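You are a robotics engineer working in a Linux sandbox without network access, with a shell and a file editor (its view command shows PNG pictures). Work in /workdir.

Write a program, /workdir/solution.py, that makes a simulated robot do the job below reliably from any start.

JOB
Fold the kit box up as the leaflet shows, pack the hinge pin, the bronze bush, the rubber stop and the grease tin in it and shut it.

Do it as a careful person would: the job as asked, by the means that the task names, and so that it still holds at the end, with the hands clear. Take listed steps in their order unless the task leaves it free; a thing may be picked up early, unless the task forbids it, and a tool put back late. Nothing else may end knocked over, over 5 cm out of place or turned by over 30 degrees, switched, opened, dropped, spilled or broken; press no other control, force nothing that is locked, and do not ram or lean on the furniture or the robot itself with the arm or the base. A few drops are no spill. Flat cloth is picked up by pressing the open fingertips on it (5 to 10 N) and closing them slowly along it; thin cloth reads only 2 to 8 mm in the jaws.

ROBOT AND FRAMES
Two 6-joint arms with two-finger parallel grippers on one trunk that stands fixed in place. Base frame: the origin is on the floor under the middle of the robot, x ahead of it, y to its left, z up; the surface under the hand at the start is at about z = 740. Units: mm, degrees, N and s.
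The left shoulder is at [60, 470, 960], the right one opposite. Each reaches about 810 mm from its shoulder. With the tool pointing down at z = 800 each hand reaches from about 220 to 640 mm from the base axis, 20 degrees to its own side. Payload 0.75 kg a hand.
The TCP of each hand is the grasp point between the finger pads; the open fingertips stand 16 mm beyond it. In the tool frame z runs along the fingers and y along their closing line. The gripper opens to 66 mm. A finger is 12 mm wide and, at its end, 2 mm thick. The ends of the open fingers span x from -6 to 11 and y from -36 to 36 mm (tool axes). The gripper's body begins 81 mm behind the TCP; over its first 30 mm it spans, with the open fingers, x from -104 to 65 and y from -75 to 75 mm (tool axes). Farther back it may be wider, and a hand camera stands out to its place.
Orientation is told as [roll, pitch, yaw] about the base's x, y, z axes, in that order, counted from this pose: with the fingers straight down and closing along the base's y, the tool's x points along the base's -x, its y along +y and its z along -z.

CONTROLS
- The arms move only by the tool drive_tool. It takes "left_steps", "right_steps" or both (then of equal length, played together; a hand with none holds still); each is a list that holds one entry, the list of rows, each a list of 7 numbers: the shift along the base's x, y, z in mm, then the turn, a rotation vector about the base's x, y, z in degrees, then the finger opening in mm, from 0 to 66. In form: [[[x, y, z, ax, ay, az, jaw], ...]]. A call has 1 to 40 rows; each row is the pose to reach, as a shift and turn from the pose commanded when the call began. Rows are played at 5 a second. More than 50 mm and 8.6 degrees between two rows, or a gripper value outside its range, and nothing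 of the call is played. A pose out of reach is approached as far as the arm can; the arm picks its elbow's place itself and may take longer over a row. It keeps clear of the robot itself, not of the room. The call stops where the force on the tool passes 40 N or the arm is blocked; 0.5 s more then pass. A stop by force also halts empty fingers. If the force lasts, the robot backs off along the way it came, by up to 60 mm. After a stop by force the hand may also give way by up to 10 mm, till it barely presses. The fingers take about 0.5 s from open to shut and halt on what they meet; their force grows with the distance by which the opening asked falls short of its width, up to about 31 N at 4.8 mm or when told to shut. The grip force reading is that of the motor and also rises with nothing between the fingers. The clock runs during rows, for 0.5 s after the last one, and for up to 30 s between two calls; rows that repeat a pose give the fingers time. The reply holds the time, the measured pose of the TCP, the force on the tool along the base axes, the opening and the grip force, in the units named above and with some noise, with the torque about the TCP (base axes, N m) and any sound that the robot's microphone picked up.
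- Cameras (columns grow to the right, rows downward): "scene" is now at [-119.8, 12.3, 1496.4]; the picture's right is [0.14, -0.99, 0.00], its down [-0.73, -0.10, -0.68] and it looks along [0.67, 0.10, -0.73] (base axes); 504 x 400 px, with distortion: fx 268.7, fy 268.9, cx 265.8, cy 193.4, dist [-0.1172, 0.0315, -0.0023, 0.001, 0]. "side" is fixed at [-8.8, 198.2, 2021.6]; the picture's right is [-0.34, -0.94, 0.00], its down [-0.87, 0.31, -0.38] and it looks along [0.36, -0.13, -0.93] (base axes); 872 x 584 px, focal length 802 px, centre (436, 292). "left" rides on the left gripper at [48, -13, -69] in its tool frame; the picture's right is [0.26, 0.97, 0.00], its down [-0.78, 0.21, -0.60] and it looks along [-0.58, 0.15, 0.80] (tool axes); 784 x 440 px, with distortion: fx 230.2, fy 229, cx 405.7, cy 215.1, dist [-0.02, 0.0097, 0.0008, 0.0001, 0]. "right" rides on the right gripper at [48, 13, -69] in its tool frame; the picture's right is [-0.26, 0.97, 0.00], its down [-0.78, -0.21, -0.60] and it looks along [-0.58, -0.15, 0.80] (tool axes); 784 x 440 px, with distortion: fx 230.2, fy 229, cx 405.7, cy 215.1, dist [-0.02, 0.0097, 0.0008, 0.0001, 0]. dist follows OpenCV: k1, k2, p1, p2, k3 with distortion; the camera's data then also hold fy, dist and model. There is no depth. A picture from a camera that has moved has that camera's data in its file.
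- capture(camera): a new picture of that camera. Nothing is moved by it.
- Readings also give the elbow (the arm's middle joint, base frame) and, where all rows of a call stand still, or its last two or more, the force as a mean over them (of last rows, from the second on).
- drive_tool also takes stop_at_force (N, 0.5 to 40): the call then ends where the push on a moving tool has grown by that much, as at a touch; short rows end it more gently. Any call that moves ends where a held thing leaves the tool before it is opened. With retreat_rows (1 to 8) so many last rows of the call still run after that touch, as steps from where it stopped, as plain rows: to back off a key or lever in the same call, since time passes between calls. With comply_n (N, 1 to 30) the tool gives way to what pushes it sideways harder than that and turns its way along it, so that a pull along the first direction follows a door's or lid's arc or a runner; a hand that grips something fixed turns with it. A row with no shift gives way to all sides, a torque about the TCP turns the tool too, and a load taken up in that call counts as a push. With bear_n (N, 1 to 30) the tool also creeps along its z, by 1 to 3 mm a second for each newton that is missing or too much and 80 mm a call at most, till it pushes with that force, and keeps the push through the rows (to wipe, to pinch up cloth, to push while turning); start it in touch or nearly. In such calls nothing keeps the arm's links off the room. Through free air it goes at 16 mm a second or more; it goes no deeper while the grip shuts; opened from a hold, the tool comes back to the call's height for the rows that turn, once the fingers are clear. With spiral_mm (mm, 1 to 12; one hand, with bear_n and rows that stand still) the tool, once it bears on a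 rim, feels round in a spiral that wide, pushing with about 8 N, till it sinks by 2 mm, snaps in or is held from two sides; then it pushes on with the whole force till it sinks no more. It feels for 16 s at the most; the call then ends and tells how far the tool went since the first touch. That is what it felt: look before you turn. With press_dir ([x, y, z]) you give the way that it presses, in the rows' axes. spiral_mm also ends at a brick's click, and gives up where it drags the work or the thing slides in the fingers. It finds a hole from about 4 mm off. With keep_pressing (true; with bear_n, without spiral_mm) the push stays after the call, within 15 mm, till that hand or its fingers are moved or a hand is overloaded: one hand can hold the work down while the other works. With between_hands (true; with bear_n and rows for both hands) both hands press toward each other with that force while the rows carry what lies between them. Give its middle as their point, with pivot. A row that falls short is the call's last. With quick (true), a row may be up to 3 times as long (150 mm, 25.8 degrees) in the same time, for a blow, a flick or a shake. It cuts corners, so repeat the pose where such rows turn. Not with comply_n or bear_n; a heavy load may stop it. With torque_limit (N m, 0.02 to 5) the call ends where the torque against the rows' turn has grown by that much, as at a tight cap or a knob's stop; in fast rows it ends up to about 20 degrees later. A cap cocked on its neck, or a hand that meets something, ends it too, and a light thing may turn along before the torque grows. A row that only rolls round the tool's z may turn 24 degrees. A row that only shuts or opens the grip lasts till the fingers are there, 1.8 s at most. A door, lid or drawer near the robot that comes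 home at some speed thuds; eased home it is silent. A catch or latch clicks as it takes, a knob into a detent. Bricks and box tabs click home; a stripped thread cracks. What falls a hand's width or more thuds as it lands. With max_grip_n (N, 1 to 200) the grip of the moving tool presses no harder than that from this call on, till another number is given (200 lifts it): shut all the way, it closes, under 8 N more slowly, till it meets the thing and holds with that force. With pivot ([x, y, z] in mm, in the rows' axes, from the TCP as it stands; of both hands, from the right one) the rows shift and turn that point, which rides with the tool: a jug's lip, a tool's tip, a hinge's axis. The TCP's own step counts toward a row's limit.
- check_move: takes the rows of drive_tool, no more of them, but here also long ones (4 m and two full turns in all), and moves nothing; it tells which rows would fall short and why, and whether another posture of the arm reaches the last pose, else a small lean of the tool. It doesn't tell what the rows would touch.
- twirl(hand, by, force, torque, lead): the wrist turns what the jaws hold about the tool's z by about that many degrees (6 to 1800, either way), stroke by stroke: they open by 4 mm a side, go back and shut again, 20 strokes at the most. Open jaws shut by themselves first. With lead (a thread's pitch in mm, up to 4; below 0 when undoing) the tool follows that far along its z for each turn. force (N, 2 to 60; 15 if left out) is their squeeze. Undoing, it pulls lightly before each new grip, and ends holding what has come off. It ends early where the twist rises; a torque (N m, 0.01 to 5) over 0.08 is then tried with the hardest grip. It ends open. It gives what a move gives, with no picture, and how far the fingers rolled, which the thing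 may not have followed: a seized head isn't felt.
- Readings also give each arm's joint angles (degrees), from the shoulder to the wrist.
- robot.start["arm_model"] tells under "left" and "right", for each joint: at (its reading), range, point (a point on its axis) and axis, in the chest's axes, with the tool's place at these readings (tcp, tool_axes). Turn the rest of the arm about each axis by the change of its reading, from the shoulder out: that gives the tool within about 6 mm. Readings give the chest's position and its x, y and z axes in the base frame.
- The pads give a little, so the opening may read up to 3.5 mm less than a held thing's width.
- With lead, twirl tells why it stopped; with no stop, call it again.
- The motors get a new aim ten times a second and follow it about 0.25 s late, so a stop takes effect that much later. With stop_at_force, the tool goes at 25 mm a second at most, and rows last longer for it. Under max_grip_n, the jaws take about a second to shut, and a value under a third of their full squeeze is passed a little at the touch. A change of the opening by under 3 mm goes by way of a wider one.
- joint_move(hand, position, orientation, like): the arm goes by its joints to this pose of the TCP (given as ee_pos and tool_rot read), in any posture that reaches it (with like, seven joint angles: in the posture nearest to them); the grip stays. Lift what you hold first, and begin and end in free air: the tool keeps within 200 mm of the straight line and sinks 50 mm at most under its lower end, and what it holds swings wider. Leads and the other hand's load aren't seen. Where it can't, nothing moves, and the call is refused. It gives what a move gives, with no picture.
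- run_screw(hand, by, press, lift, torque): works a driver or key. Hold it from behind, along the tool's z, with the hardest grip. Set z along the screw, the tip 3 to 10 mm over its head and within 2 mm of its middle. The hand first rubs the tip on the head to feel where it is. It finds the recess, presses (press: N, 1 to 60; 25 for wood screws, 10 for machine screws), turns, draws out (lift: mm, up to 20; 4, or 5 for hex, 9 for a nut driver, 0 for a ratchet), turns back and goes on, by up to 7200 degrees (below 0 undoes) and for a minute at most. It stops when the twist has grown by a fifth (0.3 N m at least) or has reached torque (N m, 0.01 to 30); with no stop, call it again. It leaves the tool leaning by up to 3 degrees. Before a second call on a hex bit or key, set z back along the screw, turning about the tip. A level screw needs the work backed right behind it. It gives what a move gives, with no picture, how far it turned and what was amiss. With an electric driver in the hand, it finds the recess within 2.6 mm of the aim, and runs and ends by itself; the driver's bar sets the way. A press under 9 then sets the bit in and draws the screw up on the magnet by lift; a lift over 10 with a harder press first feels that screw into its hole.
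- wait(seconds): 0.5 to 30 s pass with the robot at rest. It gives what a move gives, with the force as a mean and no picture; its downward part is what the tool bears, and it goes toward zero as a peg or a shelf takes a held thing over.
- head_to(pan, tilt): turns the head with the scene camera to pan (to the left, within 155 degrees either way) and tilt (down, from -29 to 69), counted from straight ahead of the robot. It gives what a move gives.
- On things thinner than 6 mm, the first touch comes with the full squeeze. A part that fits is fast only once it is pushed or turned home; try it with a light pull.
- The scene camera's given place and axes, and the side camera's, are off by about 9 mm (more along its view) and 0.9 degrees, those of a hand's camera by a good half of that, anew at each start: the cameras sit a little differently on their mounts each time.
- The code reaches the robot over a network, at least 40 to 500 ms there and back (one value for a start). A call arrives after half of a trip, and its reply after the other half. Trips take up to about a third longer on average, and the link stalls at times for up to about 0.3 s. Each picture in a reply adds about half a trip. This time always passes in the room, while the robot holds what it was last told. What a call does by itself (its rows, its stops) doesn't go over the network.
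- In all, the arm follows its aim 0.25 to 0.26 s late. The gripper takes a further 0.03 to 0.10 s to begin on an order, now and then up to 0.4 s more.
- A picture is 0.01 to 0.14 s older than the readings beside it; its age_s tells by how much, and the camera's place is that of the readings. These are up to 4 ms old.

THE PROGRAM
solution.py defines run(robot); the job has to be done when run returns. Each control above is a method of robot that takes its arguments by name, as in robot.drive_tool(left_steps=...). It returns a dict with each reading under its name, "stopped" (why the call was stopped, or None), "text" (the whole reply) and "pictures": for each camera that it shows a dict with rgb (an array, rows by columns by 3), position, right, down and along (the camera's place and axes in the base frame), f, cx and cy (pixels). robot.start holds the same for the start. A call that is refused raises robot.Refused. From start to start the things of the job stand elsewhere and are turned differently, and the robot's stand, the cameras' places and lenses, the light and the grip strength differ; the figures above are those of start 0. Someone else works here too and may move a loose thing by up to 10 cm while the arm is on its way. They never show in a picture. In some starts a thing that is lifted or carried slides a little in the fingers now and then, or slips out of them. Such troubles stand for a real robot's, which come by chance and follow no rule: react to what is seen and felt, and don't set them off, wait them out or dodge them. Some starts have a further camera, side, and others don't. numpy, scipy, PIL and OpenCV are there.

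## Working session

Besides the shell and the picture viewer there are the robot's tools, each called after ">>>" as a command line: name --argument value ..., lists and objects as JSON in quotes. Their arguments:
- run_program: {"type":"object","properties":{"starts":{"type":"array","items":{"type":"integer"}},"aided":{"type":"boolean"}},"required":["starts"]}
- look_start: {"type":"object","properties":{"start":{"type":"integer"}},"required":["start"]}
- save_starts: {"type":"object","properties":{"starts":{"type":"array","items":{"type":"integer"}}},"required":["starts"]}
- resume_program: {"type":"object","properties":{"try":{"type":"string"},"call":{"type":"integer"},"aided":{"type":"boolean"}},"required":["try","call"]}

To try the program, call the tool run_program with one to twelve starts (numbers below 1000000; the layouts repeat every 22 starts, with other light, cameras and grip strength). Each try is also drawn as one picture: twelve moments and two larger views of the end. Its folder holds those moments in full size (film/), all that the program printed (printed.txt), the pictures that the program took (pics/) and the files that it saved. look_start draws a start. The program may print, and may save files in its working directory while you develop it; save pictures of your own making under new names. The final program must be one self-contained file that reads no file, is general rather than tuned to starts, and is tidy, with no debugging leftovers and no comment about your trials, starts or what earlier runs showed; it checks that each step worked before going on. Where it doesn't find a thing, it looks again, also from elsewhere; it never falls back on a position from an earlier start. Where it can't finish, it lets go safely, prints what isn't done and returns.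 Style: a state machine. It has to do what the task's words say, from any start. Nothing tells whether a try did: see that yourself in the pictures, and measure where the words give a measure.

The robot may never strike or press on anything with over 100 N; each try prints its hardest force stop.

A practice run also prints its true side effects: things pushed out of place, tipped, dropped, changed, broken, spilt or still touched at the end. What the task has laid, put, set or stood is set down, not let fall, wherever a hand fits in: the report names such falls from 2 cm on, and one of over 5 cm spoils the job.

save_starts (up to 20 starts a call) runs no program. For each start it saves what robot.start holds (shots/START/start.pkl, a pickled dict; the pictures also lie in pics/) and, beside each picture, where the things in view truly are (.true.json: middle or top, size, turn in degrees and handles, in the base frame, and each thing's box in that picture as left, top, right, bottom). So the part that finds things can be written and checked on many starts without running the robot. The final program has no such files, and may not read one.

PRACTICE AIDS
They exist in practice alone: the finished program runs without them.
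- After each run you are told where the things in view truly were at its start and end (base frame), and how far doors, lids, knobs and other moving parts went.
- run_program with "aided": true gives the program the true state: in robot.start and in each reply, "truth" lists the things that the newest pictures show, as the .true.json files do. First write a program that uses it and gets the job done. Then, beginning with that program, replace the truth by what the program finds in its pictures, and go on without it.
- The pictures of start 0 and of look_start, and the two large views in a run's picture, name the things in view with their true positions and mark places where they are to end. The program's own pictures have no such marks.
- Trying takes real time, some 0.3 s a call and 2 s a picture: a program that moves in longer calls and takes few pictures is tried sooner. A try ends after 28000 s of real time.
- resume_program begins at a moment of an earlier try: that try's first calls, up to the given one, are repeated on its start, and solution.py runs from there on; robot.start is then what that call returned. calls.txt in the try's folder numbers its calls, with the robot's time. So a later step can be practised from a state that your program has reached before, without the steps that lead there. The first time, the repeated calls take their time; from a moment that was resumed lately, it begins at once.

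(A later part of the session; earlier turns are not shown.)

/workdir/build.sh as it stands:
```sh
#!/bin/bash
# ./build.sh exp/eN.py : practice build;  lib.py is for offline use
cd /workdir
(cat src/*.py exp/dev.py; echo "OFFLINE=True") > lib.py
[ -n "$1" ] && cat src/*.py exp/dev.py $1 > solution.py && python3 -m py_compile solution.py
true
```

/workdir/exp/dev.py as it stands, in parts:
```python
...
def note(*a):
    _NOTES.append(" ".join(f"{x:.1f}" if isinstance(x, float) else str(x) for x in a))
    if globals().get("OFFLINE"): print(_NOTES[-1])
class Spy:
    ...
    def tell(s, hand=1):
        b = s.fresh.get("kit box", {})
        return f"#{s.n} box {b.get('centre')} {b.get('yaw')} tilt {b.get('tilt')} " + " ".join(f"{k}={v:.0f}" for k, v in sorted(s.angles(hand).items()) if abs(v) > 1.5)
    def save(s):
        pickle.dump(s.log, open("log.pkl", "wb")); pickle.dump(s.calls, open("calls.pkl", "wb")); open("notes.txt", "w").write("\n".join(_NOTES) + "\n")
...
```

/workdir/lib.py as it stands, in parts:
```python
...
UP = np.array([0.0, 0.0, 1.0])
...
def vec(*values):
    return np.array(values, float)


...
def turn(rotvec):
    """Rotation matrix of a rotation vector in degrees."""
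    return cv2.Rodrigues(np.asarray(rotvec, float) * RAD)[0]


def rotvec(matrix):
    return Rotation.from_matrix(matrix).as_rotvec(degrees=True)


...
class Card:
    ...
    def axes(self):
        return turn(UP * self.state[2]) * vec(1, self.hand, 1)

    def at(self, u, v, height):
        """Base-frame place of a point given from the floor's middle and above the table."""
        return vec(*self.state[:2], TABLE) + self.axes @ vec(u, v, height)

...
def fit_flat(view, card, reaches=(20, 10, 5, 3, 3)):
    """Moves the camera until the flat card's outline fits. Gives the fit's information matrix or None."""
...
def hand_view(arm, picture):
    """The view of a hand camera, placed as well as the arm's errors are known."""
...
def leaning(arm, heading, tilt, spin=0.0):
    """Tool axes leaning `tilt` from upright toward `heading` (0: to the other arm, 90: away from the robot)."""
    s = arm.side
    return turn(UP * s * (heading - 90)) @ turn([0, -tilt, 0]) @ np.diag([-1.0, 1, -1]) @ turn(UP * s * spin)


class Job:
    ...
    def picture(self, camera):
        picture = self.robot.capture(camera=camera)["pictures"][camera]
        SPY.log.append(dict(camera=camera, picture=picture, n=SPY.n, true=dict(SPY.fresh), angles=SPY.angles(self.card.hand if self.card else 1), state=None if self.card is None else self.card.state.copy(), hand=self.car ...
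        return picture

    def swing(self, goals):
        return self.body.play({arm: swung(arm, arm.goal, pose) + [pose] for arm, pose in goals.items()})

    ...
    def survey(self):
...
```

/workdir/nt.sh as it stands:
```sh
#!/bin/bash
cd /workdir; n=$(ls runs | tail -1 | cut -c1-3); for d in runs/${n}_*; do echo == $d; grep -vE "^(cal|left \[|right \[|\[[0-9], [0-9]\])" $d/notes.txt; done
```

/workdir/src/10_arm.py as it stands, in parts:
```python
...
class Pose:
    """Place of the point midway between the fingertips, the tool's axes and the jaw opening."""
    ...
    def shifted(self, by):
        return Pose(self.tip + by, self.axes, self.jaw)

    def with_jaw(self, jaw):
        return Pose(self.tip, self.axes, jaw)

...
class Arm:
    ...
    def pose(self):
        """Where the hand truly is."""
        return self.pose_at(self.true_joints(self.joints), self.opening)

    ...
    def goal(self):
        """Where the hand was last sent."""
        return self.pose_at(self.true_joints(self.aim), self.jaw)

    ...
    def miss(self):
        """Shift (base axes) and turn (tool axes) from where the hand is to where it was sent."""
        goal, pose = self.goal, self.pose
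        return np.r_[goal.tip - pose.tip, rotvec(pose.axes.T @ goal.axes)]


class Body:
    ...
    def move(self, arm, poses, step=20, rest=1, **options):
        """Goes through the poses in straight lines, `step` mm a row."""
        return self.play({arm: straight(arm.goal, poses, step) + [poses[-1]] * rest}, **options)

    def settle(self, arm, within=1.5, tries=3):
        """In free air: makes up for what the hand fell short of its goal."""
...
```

```bash
/workdir/nt.sh
```

```text
== runs/008_start13
above [33.4 53.3 17.9] miss [1.4 1.9 0.1] F [-9.4  7.4  4.3] #34 box [455.0, -109.0, 741.0] 5.0 tilt 0 
hold [35.3 50.5  7.3] miss [-0.8  4.4 -8.2] F [-9.5  9.8  9.2] #35 box [457.0, -112.0, 741.0] 5.0 tilt 0 
room 7 q [ 48.  25. 122.  -8.  15. -42.] plinth 53 table 69 hand 50 room 11 q [ 45.  59.  62.  45.  28. -65.] plinth 203 table 22
above [-114.3  -47.1   18.7] miss [-0.1  1.   0.5] F [-4.1 -3.2  3.6] #38 box [458.0, -113.0, 741.0] 5.0 tilt 0 
down 4 [-113.6  -46.1   12.9] miss [-0.7 -0.   0.3] F [-2.  -1.3  3.1] #39 box [458.0, -113.0, 741.0] 5.0 tilt 0 
down 0.5 [-113.9  -46.2   11.1] miss [-0.4  0.1 -1.4] F [-3.  -4.6  9.4] #40 box [458.0, -113.0, 741.0] 5.0 tilt 0 
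-141 1 [-113.6  -45.6   10.6] miss [ 4.3  0.1 -0.3] F [-9.9 -7.   8.3] #41 box [458.0, -113.0, 741.0] 5.0 tilt 0 
-137 2 [-113.5  -45.5   10.3] miss [8.2 0.4 0.9] F [-13.4  -9.2  12.1] #42 box [458.0, -113.0, 741.0] 5.0 tilt 0 
-135 4 [-106.5  -44.1   12.5] miss [ 3.4 -1.6  0.7] F [-6.7 -3.7  1.2] #43 box [459.0, -113.0, 741.0] 6.0 tilt 0 
-134 8 [-102.5  -44.3   18.7] miss [ 0.4 -1.7 -1.4] F [-1.8  0.5 -5. ] #44 box [460.0, -113.0, 741.0] 6.0 tilt 0 
-130 14 [-99.  -45.3  24.2] miss [ 0.7 -0.7 -1. ] F [-1.7  0.4 -7. ] #45 box [460.0, -113.0, 741.0] 6.0 tilt 0 
top 45 [-87.8 -44.4  37.6] miss [ 1.3 -1.5 -0. ] F [-0.8  0.1 -5.3] #49 box [460.0, -113.0, 741.0] 6.0 tilt 0 
back 10 [-95.7 -47.4  19.7] miss [-0.9  1.2  0.8] F [1.3 0.1 3.1] #50 box [460.0, -113.0, 741.0] 6.0 tilt 0 
pics [-95.7 -47.4  19.7] miss [-0.9  1.2  0.8] F [1.3 0.1 3.1] #54 box [460.0, -113.0, 741.0] 6.0 tilt 0 
top 90 [-60.2 -45.3  47.1] miss [ 0.5 -0.7  1.6] F [-4.3 -3.5  2.7] #55 box [460.0, -113.0, 741.0] 6.0 tilt 0 
back 15 [-95.  -47.2  22.9] miss [-0.6  1.1  0.8] F [ 2.  -0.5  4.2] #56 box [460.0, -113.0, 741.0] 6.0 tilt 0 
pics [-95.  -47.2  22.9] miss [-0.6  1.1  0.8] F [ 2.  -0.5  4.2] #60 box [460.0, -113.0, 741.0] 6.0 tilt 0 
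top 120 [-42.9 -44.6  40.6] miss [ 2.3 -1.2  3.1] F [-7.2 -5.3  2.4] #61 box [460.0, -113.0, 741.0] 6.0 tilt 0 
back 45 [-83.2 -46.9  40.6] miss [-1.1  0.7 -0.7] F [ 7.4  4.9 -5.3] #62 box [460.0, -113.0, 741.0] 6.0 tilt 0 
pics [-83.2 -46.9  40.6] miss [-1.1  0.7 -0.7] F [ 7.4  4.9 -5.3] #66 box [460.0, -113.0, 741.0] 6.0 tilt 0 
top 150 [-28.  -44.   27.8] miss [ 1.3 -1.9  2. ] F [-6.8 -4.9  3.1] #67 box [460.0, -113.0, 741.0] 6.0 tilt 0 
back 75 [-64.5 -46.2  48. ] miss [-1.9 -0.1  0.2] F [ 8.2  5.3 -5.2] #68 box [460.0, -113.0, 741.0] 6.0 tilt 0 
pics [-64.5 -46.2  48. ] miss [-1.9 -0.1  0.2] F [ 8.2  5.3 -5.2] #72 box [460.0, -113.0, 741.0] 6.0 tilt 0 
top 165 [-24.4 -44.3  18. ] miss [ 1.6 -1.6  2.6] F [-6.7 -3.8  4.5] #73 box [460.0, -113.0, 741.0] 6.0 tilt 0 
back 90 [-55.6 -46.3  47.4] miss [-0.9  0.2  1.2] F [ 8.6  5.2 -4.9] #74 box [460.0, -113.0, 741.0] 6.0 tilt 0 
pics [-55.6 -46.3  47.4] miss [-0.9  0.2  1.2] F [ 8.6  5.2 -4.9] #78 box [460.0, -113.0, 741.0] 6.0 tilt 0 
wait [-116.1  -44.9  109.8] miss [-2.  -1.4 -0.6] F [-0.5 -1.  -5.9] #81 box [460.0, -113.0, 741.0] 6.0 tilt 0 
wait [-116.1  -44.9  109.8] miss [-2.  -1.4 -0.6] F [-0.5 -1.  -5.9] #83 box [460.0, -114.0, 741.0] 6.0 tilt 0 
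wait [-116.1  -44.9  109.8] miss [-2.  -1.4 -0.6] F [-0.5 -1.  -5.9] #85 box [460.0, -114.0, 741.0] 6.0 tilt 0 
wait [-116.1  -44.9  109.8] miss [-2.  -1.4 -0.6] F [-0.5 -1.  -5.9] #87 box [460.0, -114.0, 741.0] 6.0 tilt 0 
```

```bash
cd /workdir; cat > exp/e4.py <<'EOF'
def run(robot):
    j=Job(Spy(robot)); b=j.body
    try:
        j.survey(); c=j.card; H,W=j.lid_arm,j.front_arm
        def say(tag,a=None):
            a=a or W; p=a.pose; note(tag,(p.tip+p.axes[:,1]*p.jaw/2-c.at(0,0,0))@c.axes,'jaw',a.opening,'miss',a.miss()[:3],'F',a.force,SPY.tell())
        def relocate():
            v=hand_view(W,j.picture(W.name)); e,A=v.eye,v.axes
            if fit_flat(v,c) is None: note('nofit'); return
            D=A@v.axes.T; t=W.pose.tip; t2=v.eye+D.T@(t-e); yaw=rotvec(D)[2]
            c.state[:2]=(t+turn(UP*yaw)@(c.at(0,0,0)-t2))[:2]; c.state[2]+=yaw; note('reloc',t2-t,yaw,c.state[:3])
        def F(u,h,ramp,jaw=66,v=-50,side=1):
            R=c.axes@turn([0,-ramp,0])@leaning(W,0,0); return Pose(c.at(u,v,h)-R@vec(0,side*jaw/2,0),R,jaw)
        def flatten():
            b.move(W,[W.goal.shifted(UP*60).with_jaw(66)]); say('released')
        # A: pinch
        j.swing({W:F(-148,70,2.6)}); relocate(); b.move(W,[F(-148,8,2.6)]); b.settle(W,1)
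        for h in(2,-1,-3): b.move(W,[F(-148,h,2.6)],step=4); say(f'A down {h}')
        for jaw in (62,58,54): b.move(W,[F(-148,-3,2.6,jaw)],rest=2); say('A jaw')
        j.picture(W.name)
        for r in (6,10,15,20): b.move(W,[F(-94,0,-r,54,side=-1)]); say(f'A rot {r}')
        j.picture(W.name); flatten()
        hold=Pose(c.at(45,60,3),leaning(H,15,42),30)
        j.swing({W:F(-148,70,25),H:hold.shifted(UP*40)}); b.move(H,[hold.shifted(UP*15)]); b.settle(H)
        b.move(H,[hold.shifted(UP*-12)],step=6); say('hold',H)
        for name,ramp in(('B',25),('C',25)):
            if SPY.true['kit box left side']['now']>3: break
            b.move(W,[F(-148,50,ramp)]); relocate(); b.move(W,[F(-145,8,ramp)]); b.settle(W,1)
            for h in(3,1,-1): b.move(W,[F(-145,h,ramp)],step=4); say(f'{name} down {h}')
            if name=='B':
                for k in range(4): b.move(H,[H.goal.shifted(c.axes@vec(-6,0,0))],step=3); say('drag'); say('  H',H)
                path=((-144,2),(-142,5),(-140,9),(-136,14))
            else: path=((-145,2),(-141,2),(-137,2),(-133,2),(-133,4),(-133,8),(-130,14))
            j.picture(W.name)
            for u,h in path: b.move(W,[F(u,h,ramp)],step=2); say(f'{u} {h}')
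            j.picture(W.name); flatten()
    except Exception: note(traceback.format_exc())
    finally: SPY.save()
EOF
sed -i 's/F(-148,\([-0-9h]*\),2.6/F(-148,\1,-2.6/g' exp/e4.py; ./build.sh exp/e4.py
```

```text
(no output)
```

>>> run_program --starts '[13]' --aided true

```text
start 13: the program ran to its end; ended at 112 s after 91 calls; force stops 0; side effects: kit box is still touched; picture: runs/009_start13/film.png
truly, at the start (base frame, mm): kit box middle [455.0, -109.0, 741.0], turned 5.0 degrees; hinge pin middle [421.0, -362.0, 750.0], turned 17.0 degrees; kit box inside top [455.0, -108.0, 743.0], turned 5.0 degrees; bronze bush middle [277.0, -309.0, 750.0], turned -140.0 degrees; rubber stop middle [362.0, 298.0, 750.0], turned -116.0 degrees; grease tin middle [318.0, 422.0, 750.0], turned -96.0 degrees; kit box left lid wing middle [331.0, 80.0, 741.0], turned to 0.0 degrees (shut 90.0, open 0.0); kit box lid middle [436.0, 87.0, 741.0], turned to 0.0 degrees (shut 90.0, open 0.0); kit box left back ear middle [330.0, -20.0, 741.0], turned to 0.0 degrees (shut 90.0, open 0.0); kit box lid flap middle [427.0, 178.0, 741.0], turned to 0.0 degrees (shut 90.0, open 0.0); kit box left front ear middle [349.0, -223.0, 741.0], turned to -0.0 degrees (shut 90.0, open 0.0); kit box back wall middle [445.0, -9.0, 741.0], turned to -0.0 degrees (shut 90.0, open 0.0); kit box left side middle [339.0, -121.0, 741.0], turned to 0.0 degrees (shut 90.0, open 0.0); kit box front wall middle [465.0, -210.0, 741.0], turned to -0.0 degrees (shut 90.0, open 0.0); kit box wall top middle [467.0, -238.0, 741.0], turned to -0.0 degrees (shut 90.0, open 0.0); kit box inner wall middle [470.0, -265.0, 741.0], turned to 0.0 degrees (shut 90.0, open 0.0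)
truly, at the end (base frame, mm): kit box middle [447.0, -106.0, 741.0], turned 7.0 degrees; hinge pin middle [421.0, -362.0, 750.0], turned 17.0 degrees; kit box inside top [447.0, -104.0, 743.0], turned 7.0 degrees; bronze bush middle [277.0, -309.0, 750.0], turned -140.0 degrees; rubber stop middle [362.0, 298.0, 750.0], turned -116.0 degrees; grease tin middle [318.0, 422.0, 750.0], turned -96.0 degrees; kit box back wall middle [435.0, -5.0, 741.0], turned to 0.0 degrees (shut 90.0, open 0.0); kit box right back ear middle [550.0, 8.0, 742.0], turned to 0.1 degrees (shut 90.0, open 0.0); kit box right side middle [563.0, -91.0, 742.0], turned to 0.0 degrees (shut 90.0, open 0.0); kit box left side middle [332.0, -120.0, 741.0], turned to 0.0 degrees (shut 90.0, open 0.0); kit box left front ear middle [345.0, -222.0, 742.0], turned to 0.1 degrees (shut 90.0, open 0.0); kit box lid middle [423.0, 90.0, 742.0], turned to -0.0 degrees (shut 90.0, open 0.0); kit box right lid wing middle [528.0, 106.0, 742.0], turned to 0.0 degrees (shut 90.0, open 0.0); kit box front wall middle [460.0, -206.0, 742.0], turned to 0.1 degrees (shut 90.0, open 0.0); kit box left back ear middle [320.0, -20.0, 742.0], turned to 0.1 degrees (shut 90.0, open 0.0); kit box wall top middle [463.0, -234.0, 742.0], turned to -0.0 degrees (shut 90.0, open 0.0)
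truly, parts that move: kit box left lid wing turns from 90 (shut) to 0 (open) degrees: 0 at the start, 0 to 0 on the way, 0 at the end; kit box lid turns from 90 (shut) to 0 (open) degrees: 0 at the start, -0.1 to 0 on the way, -0 at the end; kit box left back ear turns from 90 (shut) to 0 (open) degrees: 0 at the start, 0 to 0.1 on the way, 0.1 at the end; kit box lid flap turns from 90 (shut) to 0 (open) degrees: 0 at the start, 0 to 0 on the way, 0 at the end; kit box left front ear turns from 90 (shut) to 0 (open) degrees: -0 at the start, -0 to 0.1 on the way, 0.1 at the end; kit box back wall turns from 90 (shut) to 0 (open) degrees: -0 at the start, -0 to 0.1 on the way, 0 at the end; kit box left side turns from 90 (shut) to 0 (open) degrees: 0 at the start, -0.1 to 0.1 on the way, 0 at the end; kit box front wall turns from 90 (shut) to 0 (open) degrees: -0 at the start, -0 to 0.1 on the way, 0.1 at the end
```

```bash
/workdir/nt.sh
```

```text
== runs/009_start13
reloc [-0.7 -0.7 -0.4] 0.1 [ 452.8 -108.9    6.2]
A down 2 [-148.   -50.4    7.3] jaw 65.1 miss [ 0.5  0.3 -5.4] F [-3.3 -4.  15.1] #36 box [455.0, -110.0, 741.0] 6.0 tilt 0 
A down -1 [-147.4  -50.2    7.3] jaw 64.7 miss [ 0.1  0.  -8.4] F [-6.8 -7.  21. ] #37 box [455.0, -110.0, 741.0] 6.0 tilt 0 
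A down -3 [-147.2  -50.2    7.3] jaw 64.7 miss [ -0.1   0.  -10.4] F [-8.2 -6.8 23. ] #38 box [455.0, -110.0, 741.0] 6.0 tilt 0 
A jaw [-143.1  -50.     6.9] jaw 61.2 miss [ -4.4  -0.6 -10.2] F [-2.1 -2.2 15.6] #39 box [456.0, -109.0, 741.0] 6.0 tilt 0 
A jaw [-140.3  -48.8    6.4] jaw 57.7 miss [-7.5 -1.7 -9.8] F [2.3 1.1 8.2] #40 box [456.0, -109.0, 741.0] 6.0 tilt 0 
A jaw [-137.5  -48.3    5.7] jaw 53.8 miss [-10.3  -2.3  -9.4] F [5.9 4.8 4.2] #41 box [455.0, -109.0, 741.0] 5.0 tilt 0 
A rot 6 [-141.1  -49.3    9.6] jaw 53.8 miss [-6.4 -1.2 -4.3] F [-5.2 -3.   5.5] #43 box [453.0, -110.0, 742.0] 5.0 tilt 0 
A rot 10 [-140.6  -49.5   13.6] jaw 53.8 miss [-6.4 -1.1 -4.6] F [-5.4 -4.2  7.6] #44 box [453.0, -110.0, 741.0] 5.0 tilt 0 
A rot 15 [-139.4  -49.3   18.3] jaw 53.8 miss [-6.6 -1.2 -4.7] F [-5.4 -4.2  8.3] #45 box [453.0, -110.0, 741.0] 5.0 tilt 0 
A rot 20 [-138.   -49.4   23.1] jaw 53.8 miss [-6.7 -1.1 -4.9] F [-4.9 -4.4  6.2] #46 box [453.0, -110.0, 741.0] 5.0 tilt 0 
released [-145.7  -52.3   80.4] jaw 65.5 miss [-4.7  2.4  0.1] F [ 0.   0.2 -5.9] #48 box [453.0, -110.0, 741.0] 5.0 tilt 0 
hold [60.3 57.3  7.3] jaw 30.0 miss [ -1.    4.9 -16.2] F [-7.2  6.  11.6] #54 box [455.0, -113.0, 741.0] 5.0 tilt 0 
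reloc [-0.4  3.5 -0.3] -0.3 [ 453.5 -112.9    5.9]
B down 3 [-146.   -50.6    3. ] jaw 65.5 miss [1.1 0.7 0.3] F [-2.  -3.8  4.4] #61 box [456.0, -113.0, 741.0] 5.0 tilt 0 
B down 1 [-146.2  -50.7    2. ] jaw 65.9 miss [ 1.1  0.7 -0.8] F [-4.3 -4.6  7.9] #62 box [456.0, -113.0, 741.0] 5.0 tilt 0 
B down -1 [-146.1  -50.8    1.9] jaw 65.9 miss [ 1.   0.7 -2.7] F [-4.8 -4.4 10.2] #63 box [456.0, -113.0, 741.0] 5.0 tilt 0 
drag [-146.   -50.7    1.9] jaw 65.9 miss [ 1.   0.6 -2.8] F [-6.4 -6.9 14.7] #64 box [455.0, -110.0, 741.0] 6.0 tilt 0 
  H [59.  65.1  7.5] jaw 30.0 miss [ -5.8   1.  -16.4] F [ 9.8 -9.2 -0.1] #64 box [455.0, -110.0, 741.0] 6.0 tilt 0 
drag [-146.1  -50.6    1.8] jaw 65.9 miss [ 1.1  0.6 -2.7] F [-6.8 -6.1 14. ] #65 box [453.0, -108.0, 741.0] 6.0 tilt 0 
  H [56.7 67.9  7.5] jaw 29.6 miss [ -9.4  -2.1 -16.3] F [10.8 -9.9 -0.8] #65 box [453.0, -108.0, 741.0] 6.0 tilt 0 
drag [-146.1  -50.7    1.9] jaw 65.9 miss [ 1.1  0.6 -2.7] F [-5.4 -7.4 15. ] #66 box [451.0, -107.0, 741.0] 6.0 tilt 0 
  H [54.5 69.7  7.3] jaw 29.6 miss [-13.   -4.2 -16.1] F [10.2 -8.3 -0.5] #66 box [451.0, -107.0, 741.0] 6.0 tilt 0 
drag [-145.5  -50.     2. ] jaw 65.5 miss [ 0.7 -0.1 -2.8] F [-5.  -5.6 11.9] #67 box [449.0, -106.0, 741.0] 6.0 tilt 0 
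  H [51.3 71.1  7.4] jaw 29.6 miss [-15.7  -5.8 -16.1] F [11.  -7.5  0.3] #67 box [449.0, -106.0, 741.0] 6.0 tilt 0 
-144 2 [-145.9  -48.7    2.9] jaw 65.5 miss [ 2.2 -1.2 -0.5] F [-2.4 -2.3 -4.7] #69 box [449.0, -106.0, 741.0] 6.0 tilt 0 
-142 5 [-140.9  -45.5    8. ] jaw 65.5 miss [-0.3 -4.7 -3.1] F [-1.9 -0.5 -5.4] #70 box [449.0, -106.0, 741.0] 7.0 tilt 0 
-140 9 [-137.8  -45.1   12.9] jaw 65.5 miss [-1.3 -5.1 -3.9] F [-0.1  0.9 -6.6] #71 box [449.0, -106.0, 741.0] 7.0 tilt 0 
-136 14 [-134.5  -44.8   17. ] jaw 65.5 miss [-0.6 -5.4 -3.1] F [-1.5 -0.3 -5.8] #72 box [449.0, -106.0, 741.0] 7.0 tilt 0 
released [-134.2  -44.5   77.1] jaw 65.5 miss [-0.9 -5.7 -3. ] F [-1.5  0.5 -5.7] #74 box [449.0, -106.0, 741.0] 7.0 tilt 0 
reloc [ 5.4 -4.1 -0.4] 1.6 [ 446.3 -105.8    7.6]
C down 3 [-145.5  -50.2    4. ] jaw 65.5 miss [ 0.7  0.2 -0.8] F [ 1.  -1.5  4. ] #79 box [448.0, -106.0, 741.0] 7.0 tilt 0 
C down 1 [-145.9  -49.7    2.1] jaw 65.5 miss [ 1.2 -0.1 -0.9] F [ 0.5 -1.   5.9] #80 box [448.0, -106.0, 741.0] 7.0 tilt 0 
C down -1 [-145.7  -49.7    1.9] jaw 65.5 miss [ 1.  -0.3 -2.9] F [-3.3 -5.2 13.2] #81 box [447.0, -106.0, 741.0] 7.0 tilt 0 
-145 2 [-146.2  -49.3    4.4] jaw 65.5 miss [ 1.6 -0.6 -2.4] F [ 5.9  5.6 -4.8] #83 box [447.0, -106.0, 741.0] 7.0 tilt 0 
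-141 2 [-141.1  -46.3    7.2] jaw 65.5 miss [ 0.9 -3.7 -5.2] F [-4.6 -4.5  2.4] #84 box [447.0, -106.0, 741.0] 7.0 tilt 0 
-137 2 [-140.8  -46.9    4.7] jaw 65.9 miss [ 4.3 -2.7 -2.7] F [-8.8 -7.3 11.3] #85 box [447.0, -106.0, 741.0] 7.0 tilt 0 
-133 2 [-139.8  -46.6    4.3] jaw 65.9 miss [ 7.3 -3.  -2.4] F [-12.2 -10.5  14.8] #86 box [448.0, -106.0, 742.0] 7.0 tilt 0 
-133 4 [-134.3  -47.3    6.5] jaw 65.5 miss [ 1.9 -2.6 -2.5] F [-3.1 -2.8 -1.8] #87 box [448.0, -106.0, 741.0] 7.0 tilt 0 
-133 8 [-133.2  -47.2   11. ] jaw 65.5 miss [ 0.9 -2.8 -3. ] F [ 0.8  2.1 -6.8] #88 box [448.0, -106.0, 741.0] 7.0 tilt 0 
-130 14 [-131.9  -47.8   15.3] jaw 65.5 miss [ 2.4 -1.9 -1.2] F [-1.6 -0.1 -6.7] #89 box [448.0, -106.0, 741.0] 7.0 tilt 0 
released [-131.3  -48.1   75. ] jaw 65.5 miss [ 1.8 -1.6 -0.8] F [-0.7  0.5 -5.8] #91 box [447.0, -106.0, 741.0] 7.0 tilt 0 
```

```bash
cd /workdir && ls && wc -l src/*.py exp/*.py && cat build.sh nt.sh
```

```text
__pycache__
build.sh
exp
lib.py
nt.sh
pics
runs
shots
solution.py
src
start0
vw.py
   47 src/00_head.py
  217 src/10_arm.py
  164 src/20_card.py
   47 src/25_room.py
  229 src/30_sight.py
   50 src/40_job.py
   26 exp/a1.py
   10 exp/a2.py
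   54 exp/base0.py
   37 exp/dev.py
   24 exp/e1.py
   21 exp/e2.py
   28 exp/e3.py
   38 exp/e4.py
   60 exp/flat.py
   76 exp/kin.py
   22 exp/kin2.py
   16 exp/t1.py
   50 exp/tips.py
 1216 total
#!/bin/bash
# ./build.sh exp/eN.py : practice build;  lib.py is for offline use
cd /workdir
(cat src/*.py exp/dev.py; echo "OFFLINE=True") > lib.py
[ -n "$1" ] && cat src/*.py exp/dev.py $1 > solution.py && python3 -m py_compile solution.py
true
#!/bin/bash
cd /workdir; n=$(ls runs | tail -1 | cut -c1-3); for d in runs/${n}_*; do echo == $d; grep -vE "^(cal|left \[|right \[|\[[0-9], [0-9]\])" $d/notes.txt; done
```

```bash
cd /workdir && cat src/00_head.py src/10_arm.py src/20_card.py
```

```text
"""Folds the kit box as its leaflet shows, packs the four parts and shuts the lid."""
import cv2
import numpy as np
from scipy.ndimage import map_coordinates
from scipy.spatial.distance import cdist
from scipy.spatial.transform import Rotation

TABLE = 740.0
UP = np.array([0.0, 0.0, 1.0])
RAD = np.pi / 180


class Trouble(Exception):
    """A step of the job could not be done."""


def vec(*values):
    return np.array(values, float)


def unit(v):
    return np.asarray(v, float) / np.linalg.norm(v, axis=-1, keepdims=True)


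def sin(degrees):
    return np.sin(degrees * RAD)


def cos(degrees):
    return np.cos(degrees * RAD)


def turn(rotvec):
    """Rotation matrix of a rotation vector in degrees."""
    return cv2.Rodrigues(np.asarray(rotvec, float) * RAD)[0]


def rotvec(matrix):
    return Rotation.from_matrix(matrix).as_rotvec(degrees=True)


def wrap(degrees, period=360):
    return (degrees + period / 2) % period - period / 2


def sample(image, pixels):
    return map_coordinates(image, [pixels[..., 1], pixels[..., 0]], order=1, mode="nearest")


# ---------------------------------------------------------------- arms

TIP = vec(4.1, 0, 16)
UPPER_ARM, FOREARM, HAND_LENGTH = np.hypot(59.55, 300), 300.0, 199.7
LINKS = np.array([[0, 0, 0], [59.55, 0, 300], [200, 0, 0], [100, 0, 0], [105, 0, 0], [94.7, 0, 0]])
FLANGE = np.array([[0, 0, 1], [0, 1, 0], [-1, 0, 0.0]])
JOINT_RANGE = np.array([[-175, -104, 2, -175, -105, -175], [175, 70, 178, 175, 126, 175.0]])
FRICTION = vec(0.2, 0.75, 0.45, 0.3, 0.25, 0.5)


class Pose:
    """Place of the point midway between the fingertips, the tool's axes and the jaw opening."""

    def __init__(self, tip, axes, jaw):
        self.tip, self.axes, self.jaw = np.asarray(tip, float), axes, float(jaw)

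    @property
    def tcp(self):
        return self.tip - self.axes @ TIP

    def shifted(self, by):
        return Pose(self.tip + by, self.axes, self.jaw)

    def with_jaw(self, jaw):
        return Pose(self.tip, self.axes, jaw)

    def toward(self, other, part):
        swing = rotvec(other.axes @ self.axes.T)
        return Pose(self.tip + part * (other.tip - self.tip), turn(swing * part) @ self.axes,
                    self.jaw + part * (other.jaw - self.jaw))


def tool_axes(along, camera_side):
    """Tool axes with the fingers pointing `along` and the hand camera toward `camera_side`."""
    z = unit(along)
    y = unit(np.cross(z, camera_side))
    return np.stack([np.cross(y, z), y, z], 1)


class Arm:
    """Kinematics of one arm, and what is known of the errors of its readings."""

    def __init__(self, name, reply):
        self.name, self.side = name, 1 if name == "left" else -1
        self.shoulder = vec(60, 470 * self.side, 960)
        self.errors = np.zeros(18)
        self.mount_error = np.zeros(6)
        self.friction = FRICTION.copy()
        self.sliding = np.zeros(6)
        self.lag = np.zeros(6)
        self.read(reply)
        self.aim = self.joints.copy()
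        self.command = self.pose_at(self.joints, self.opening)
        self.jaw = self.opening
        picture, pose = reply["pictures"][name], self.command
        self.mount = (pose.axes.T @ (picture["position"] - pose.tcp),
                      pose.axes.T @ np.stack([picture[k] for k in ("right", "down", "along")], 1))

    def read(self, reply):
        axes = Rotation.from_euler("xyz", reply[self.name + "_tool_rot"], degrees=True).as_matrix() * vec(-1, 1, -1)
        self.joints = self.solve(Pose(reply[self.name + "_ee_pos"] + axes @ TIP, axes, 0))
        self.opening = reply[self.name + "_opening"]
        self.force = np.array(reply.get(self.name + "_mean force", reply[self.name + "_ft_force"]))

    def chain(self, q):
        """Points on and directions of the joint axes, then the TCP and the tool's axes."""
        s = self.side
        local = np.array([[0, 0, -s], [0, 1, 0], [0, 1, 0], [-s, 0, 0], [0, 1, 0], [-s, 0, 0.0]])
        frame, at, points, axes = np.eye(3), self.shoulder, [], []
        for axis, angle, link in zip(local, q - vec(0, 0, 90, 0, 0, 0), LINKS):
            points.append(at)
            axes.append(frame @ axis)
            frame = frame @ turn(axis * angle)
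            at = at + frame @ link
        return np.array(points), np.array(axes), at, frame @ FLANGE

    def pose_at(self, q, jaw):
        tcp, axes = self.chain(q)[2:]
        return Pose(tcp + axes @ TIP, axes, jaw)

    def solve(self, pose):
        """Joint angles for a pose; one beyond reach gives the stretched arm."""
        wrist = pose.tcp - HAND_LENGTH * pose.axes[:, 2] - self.shoulder
        span = np.linalg.norm(wrist)
        heading = np.arctan2(wrist[1], wrist[0]) / RAD
        at_shoulder = np.arccos(min(1, (UPPER_ARM ** 2 + span ** 2 - FOREARM ** 2) / (2 * UPPER_ARM * span)))
        at_elbow = np.arccos(max(-1, (UPPER_ARM ** 2 + FOREARM ** 2 - span ** 2) / (2 * UPPER_ARM * FOREARM)))
        crook = np.arctan2(300, 59.55)
        lift = (crook - np.arcsin(wrist[2] / span) - at_shoulder) / RAD
        bend = 270 - (crook + at_elbow) / RAD
        m = (turn(UP * heading) @ turn([0, lift + bend - 90, 0])).T @ pose.axes @ FLANGE.T
        return vec(-self.side * heading, lift, bend, -self.side * np.arctan2(m[1, 0], -m[2, 0]) / RAD,
                   np.arccos(np.clip(m[0, 0], -1, 1)) / RAD, -self.side * np.arctan2(m[0, 1], m[0, 2]) / RAD)

    def room(self, pose):
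        """Degrees to spare at the tightest joint, counting a stretched elbow and a straight wrist."""
        q = self.solve(pose)
        return min((q - JOINT_RANGE[0]).min(), (JOINT_RANGE[1] - q).min(), (q[2] - 18) / 2, q[4] - 8)

    def error_basis(self, q):
        """Joint errors per unit of offset, of play and of sag under the arm's own weight."""
        points, axes, tcp, tool = self.chain(q)
        hand = points[4] + 0.45 * (tcp - points[4]) - 15 * tool[:, 0]
        torque = np.zeros(6)
        for joints, mass, centre in ((2, 0.8, points[1:3].mean(0)), (4, 0.75, points[[2, 4]].mean(0)), (6, 1.0, hand)):
            moment = np.cross(centre - points[:joints], -0.00981 * mass * UP)
            torque[:joints] += (axes[:joints] * moment).sum(1)
        return np.hstack([np.eye(6), np.diag(np.tanh(torque / 0.08)), np.diag(torque)])

    def true_joints(self, q):
        return q + self.error_basis(q) @ self.errors

    @property
    def pose(self):
        """Where the hand truly is."""
        return self.pose_at(self.true_joints(self.joints), self.opening)

    @property
    def goal(self):
        """Where the hand was last sent."""
        return self.pose_at(self.true_joints(self.aim), self.jaw)

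    def command_for(self, pose):
        """The pose to ask for next, so that the hand truly comes to `pose`."""
        q = self.solve(pose)
        q = q - self.error_basis(q - self.errors[:6]) @ self.errors
        self.sliding = np.clip(self.sliding + (q - self.aim) / 0.25, -1, 1)
        self.aim, self.jaw = q, pose.jaw
        asked = self.pose_at(q + self.friction * self.sliding, pose.jaw)
        return Pose(asked.tip + self.lag[:3], asked.axes @ turn(self.lag[3:]), pose.jaw)

    def miss(self):
        """Shift (base axes) and turn (tool axes) from where the hand is to where it was sent."""
        goal, pose = self.goal, self.pose
        return np.r_[goal.tip - pose.tip, rotvec(pose.axes.T @ goal.axes)]


class Body:
    """Moves the two arms along lists of true poses."""

    def __init__(self, robot):
        self.robot = robot
        self.left, self.right = Arm("left", robot.start), Arm("right", robot.start)
        self.arms = (self.left, self.right)
        self.heard = ""

    def take(self, reply):
        for arm in self.arms:
            arm.read(reply)
        self.heard += reply["text"]
        SPY.calls.append({a.name: dict(n=SPY.n, t=reply["t"], q=a.joints, aim=a.aim, cmd=a.solve(a.command), s=a.sliding, F=a.force, lag=a.lag.copy(), jaw=a.opening) for a in self.arms})  # DEV

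    def play(self, tracks, **options):
        """Plays one pose a row for each arm in `tracks`; tells whether all rows were played."""
        length = max(map(len, tracks.values()))
        rows = {arm: [] for arm in tracks}
        for i in range(length):
            last = {arm: rows[arm][-1] if rows[arm] else arm.command for arm in tracks}
            ahead = {arm: arm.command_for(track[min(i, len(track) - 1)]) for arm, track in tracks.items()}
            parts = max(steps_between(last[arm], ahead[arm], 45, 8.4) for arm in tracks)
            for arm in tracks:
                rows[arm] += [last[arm].toward(ahead[arm], k / parts) for k in range(1, parts + 1)]
        for first in range(0, max(map(len, rows.values())), 40):
            steps = {}
            for arm in tracks:
                chunk, base = rows[arm][first:first + 40], arm.command
                steps[arm.name + "_steps"] = [[np.r_[p.tcp - base.tcp, rotvec(p.axes @ base.axes.T),
                                                     np.clip(p.jaw, 0, 66)].round(3).tolist() for p in chunk]]
                arm.command = chunk[-1]
            reply = self.robot.drive_tool(**steps, **options)
            self.take(reply)
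            if reply["stopped"] or "out of reach" in reply["text"]:
                for arm in tracks:
                    arm.aim, arm.sliding, arm.lag = arm.joints.copy(), np.zeros(6), np.zeros(6)
                    arm.command = arm.pose_at(arm.joints, arm.jaw)
                return False
        return True

    def move(self, arm, poses, step=20, rest=1, **options):
        """Goes through the poses in straight lines, `step` mm a row."""
        return self.play({arm: straight(arm.goal, poses, step) + [poses[-1]] * rest}, **options)

    def settle(self, arm, within=1.5, tries=3):
        """In free air: makes up for what the hand fell short of its goal."""
        for _ in range(tries):
            miss = arm.miss()
            if np.linalg.norm(miss[:3]) < within:
                break
            arm.lag += np.clip(miss, -12, 12) * vec(0.9, 0.9, 0.9, 0.5, 0.5, 0.5)
            self.play({arm: [arm.goal] * 2})


def steps_between(a, b, step, swing=7.5):
    return max(1, int(np.ceil(np.linalg.norm(b.tip - a.tip) / step)),
               int(np.ceil(np.linalg.norm(rotvec(b.axes @ a.axes.T)) / swing)))


def straight(start, poses, step):
    track = []
    for a, b in zip([start] + poses, poses):
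        count = steps_between(a, b, step)
        track += [a.toward(b, k / count) for k in range(1, count + 1)]
    return track


def swung(arm, start, end, step=35):
    """A track with the fingertips on a straight line and the wrist turning the way its joints allow."""
    first, last = arm.solve(start), arm.solve(end)
    count = max(steps_between(start, end, step, 6.5), int(np.ceil(np.abs(last - first).max() / 9)))
    track = []
    for part in np.arange(1, count + 1) / count:
        pose = arm.pose_at(first + part * (last - first), end.jaw)
        level = start.tip[2] + part * (end.tip[2] - start.tip[2])
        track.append(pose.shifted(UP * max(0, level - pose.tip[2])))
    return track


# ---------------------------------------------------------------- the card

HALF = 1.5


def mirrored(half):
    return half + [(-u, v) for u, v in half[::-1]]


def panel_table():
    """Name: (parent, a point of the crease, way from the crease into the panel, outline).

    Flat-card coordinates: u away from the robot, v toward the lid, from the floor's middle."""
    table = {
        "floor": (None, (0, 0), (0, 1), mirrored([(91.5, -76.5), (91.5, 76.5)])),
        "front": ("floor", (0, -76.5), (0, -1), mirrored([(93, -125.5), (93, -76.5)])),
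        "rim": ("front", (0, -125.5), (0, -1), mirrored([(89, -132.5), (89, -125.5)])),
        "inner": ("rim", (0, -132.5), (0, -1), mirrored([(86.5, -178), (89, -132.5)])),
        "back": ("floor", (0, 76.5), (0, 1), mirrored([(91.5, 76.5), (91.5, 125.5)])),
        "lid": ("back", (0, 125.5), (0, 1), mirrored([(88, 125.5), (88, 268.5)])),
        "flap": ("lid", (0, 268.5), (0, 1), mirrored([(83, 268.5), (71, 308.5)])),
    }
    for name, s in (("near", -1), ("far", 1)):
        for part, parent, crease, way, outline in (
                ("side", "floor", (91.5, 0), (1, 0), [(91.5, -73), (141, -73), (141, 73), (91.5, 73)]),
                ("front ear", name + " side", (117, -73), (0, -1),
                 [(95, -133), (129.5, -133), (139.5, -114), (139.5, -73), (95, -73)]),
                ("back ear", name + " side", (117, 73), (0, 1),
                 [(95, 73), (139.5, 73), (139.5, 110), (129.5, 129), (95, 129)]),
                ("wing", "lid", (87, 197), (1, 0),
                 [(87, 131.3), (100, 135.3), (110, 144.5), (119, 158.5), (128.3, 176), (128.3, 246.3), (87, 261.3)])):
            table[f"{name} {part}"] = (parent, (s * crease[0], crease[1]), (s * way[0], way[1]),
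                                       [(s * u, v) for u, v in outline][::s])
    return table


class Panel:
    """One stiff piece of the card, with points along its cut edges."""

    def __init__(self, name, parent, crease, way, outline):
        self.name, self.parent = name, parent
        self.crease, self.way = vec(*crease, 0), vec(*way, 0)
        self.axis = np.cross(self.way, UP)
        self.corners = np.array([(u, v, 0.0) for u, v in outline])
        self.sides = np.roll(self.corners, -1, 0) - self.corners
        self.normals = np.cross(unit(self.sides), UP)

    def covers(self, points, margin=0.0):
        return (points @ self.normals.T - (self.corners * self.normals).sum(1)).max(-1) < margin

    def border(self, spacing):
        points, normals = [], []
        for corner, side, normal in zip(self.corners, self.sides, self.normals):
            length = np.linalg.norm(side)
            for along in np.arange(3, length - 2, spacing):
                points.append(corner + side * along / length)
                normals.append(normal)
        points, normals = np.array(points), np.array(normals)
        if self.name == "inner":
            points[(normals[:, 1] < -0.9) & (np.abs(np.abs(points[:, 0]) - 50.5) < 17), 1] -= 3
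        return points, normals


PANELS = {name: Panel(name, *row) for name, row in panel_table().items()}
CREASES = [name for name in PANELS if name != "floor"]


def card_edges(spacing=4):
    """Points on all panel borders: their panel, place, outward normal and whether they lie on a crease."""
    owner, points, normals, creased = [], [], [], []
    for index, panel in enumerate(PANELS.values()):
        at, out = panel.border(spacing)
        shared = np.zeros(len(at), bool)
        for child in PANELS.values():
            if child.parent == panel.name:
                shared |= child.covers(at + 0.5 * out)
        at, out = at[~shared], out[~shared]
        owner += [index] * len(at)
        points.append(at)
        normals.append(out)
        creased.append((out @ panel.way < -0.99) & (panel.parent is not None))
    return np.array(owner), np.vstack(points), np.vstack(normals), np.concatenate(creased)


EDGE_OWNER, EDGE_POINTS, EDGE_NORMALS, EDGE_CREASED = card_edges()


class Card:
    """Where the card lies and how far each crease is folded; `hand` is -1 with the lid to the right."""

    def __init__(self, x, y, yaw, hand):
        self.state = np.r_[x, y, yaw, np.zeros(len(CREASES))]
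        self.hand = hand

    def __getitem__(self, crease):
        return self.state[3 + CREASES.index(crease)]

    def __setitem__(self, crease, angle):
        self.state[3 + CREASES.index(crease)] = angle

    def folded(self, angles=()):
        """A copy with some creases at other angles."""
        other = Card(0, 0, 0, self.hand)
        other.state = self.state.copy()
        for crease, angle in dict(angles).items():
            other[crease] = angle
        return other

    @property
    def axes(self):
        return turn(UP * self.state[2]) * vec(1, self.hand, 1)

    def at(self, u, v, height):
        """Base-frame place of a point given from the floor's middle and above the table."""
        return vec(*self.state[:2], TABLE) + self.axes @ vec(u, v, height)

    def frames(self):
        """For each panel the (matrix, shift) that takes its flat coordinates to the base frame."""
        frames = {"floor": (self.axes, self.at(0, 0, HALF))}
        for name, angle in zip(CREASES, self.state[3:]):
            panel = PANELS[name]
            matrix, shift = frames[panel.parent]
            fold = turn(panel.axis * angle)
            frames[name] = (matrix @ fold, shift + matrix @ (panel.crease - fold @ panel.crease))
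        return frames

    def point(self, name, u, v, lift=0.0):
        matrix, shift = self.frames()[name]
        return matrix @ vec(u, v, lift) + shift

    def edges(self):
        """Edge points, their outward normals and their panels' face normals in the base frame."""
        matrices, shifts = (np.array(x)[EDGE_OWNER] for x in zip(*self.frames().values()))
        return (np.einsum("nij,nj->ni", matrices, EDGE_POINTS) + shifts,
                np.einsum("nij,nj->ni", matrices, EDGE_NORMALS), matrices[:, :, 2])

    def hits(self, eye, points, margin=0.0):
        """Per panel and point: how far beyond the point the sight line meets that panel (inf if not)."""
        rays = points - eye
        distance = np.linalg.norm(rays, axis=1)
        beyond = []
        for name, (matrix, shift) in self.frames().items():
            origin, way = (eye - shift) @ matrix, rays @ matrix
            reach = -origin[2] / (way[:, 2] + 1e-9)
            met = PANELS[name].covers(origin + reach[:, None] * way, margin) & (reach > 0)
            beyond.append(np.where(met, (reach - 1) * distance, np.inf))
        return np.array(beyond)

    def motions(self, points, owner):
        """How the points move per unit of each state variable."""
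        moves = np.zeros((len(self.state), len(points), 3))
        moves[0, :, 0] = moves[1, :, 1] = 1
        moves[2] = np.cross(UP, points - self.at(0, 0, 0)) * RAD
        frames = self.frames()
        for index, name in enumerate(PANELS):
            mine = owner == index
            while name != "floor":
                panel, (matrix, shift) = PANELS[name], frames[name]
                moves[3 + CREASES.index(name), mine] = self.hand * RAD * np.cross(
                    matrix @ panel.axis, points[mine] - matrix @ panel.crease - shift)
                name = panel.parent
        return moves
```

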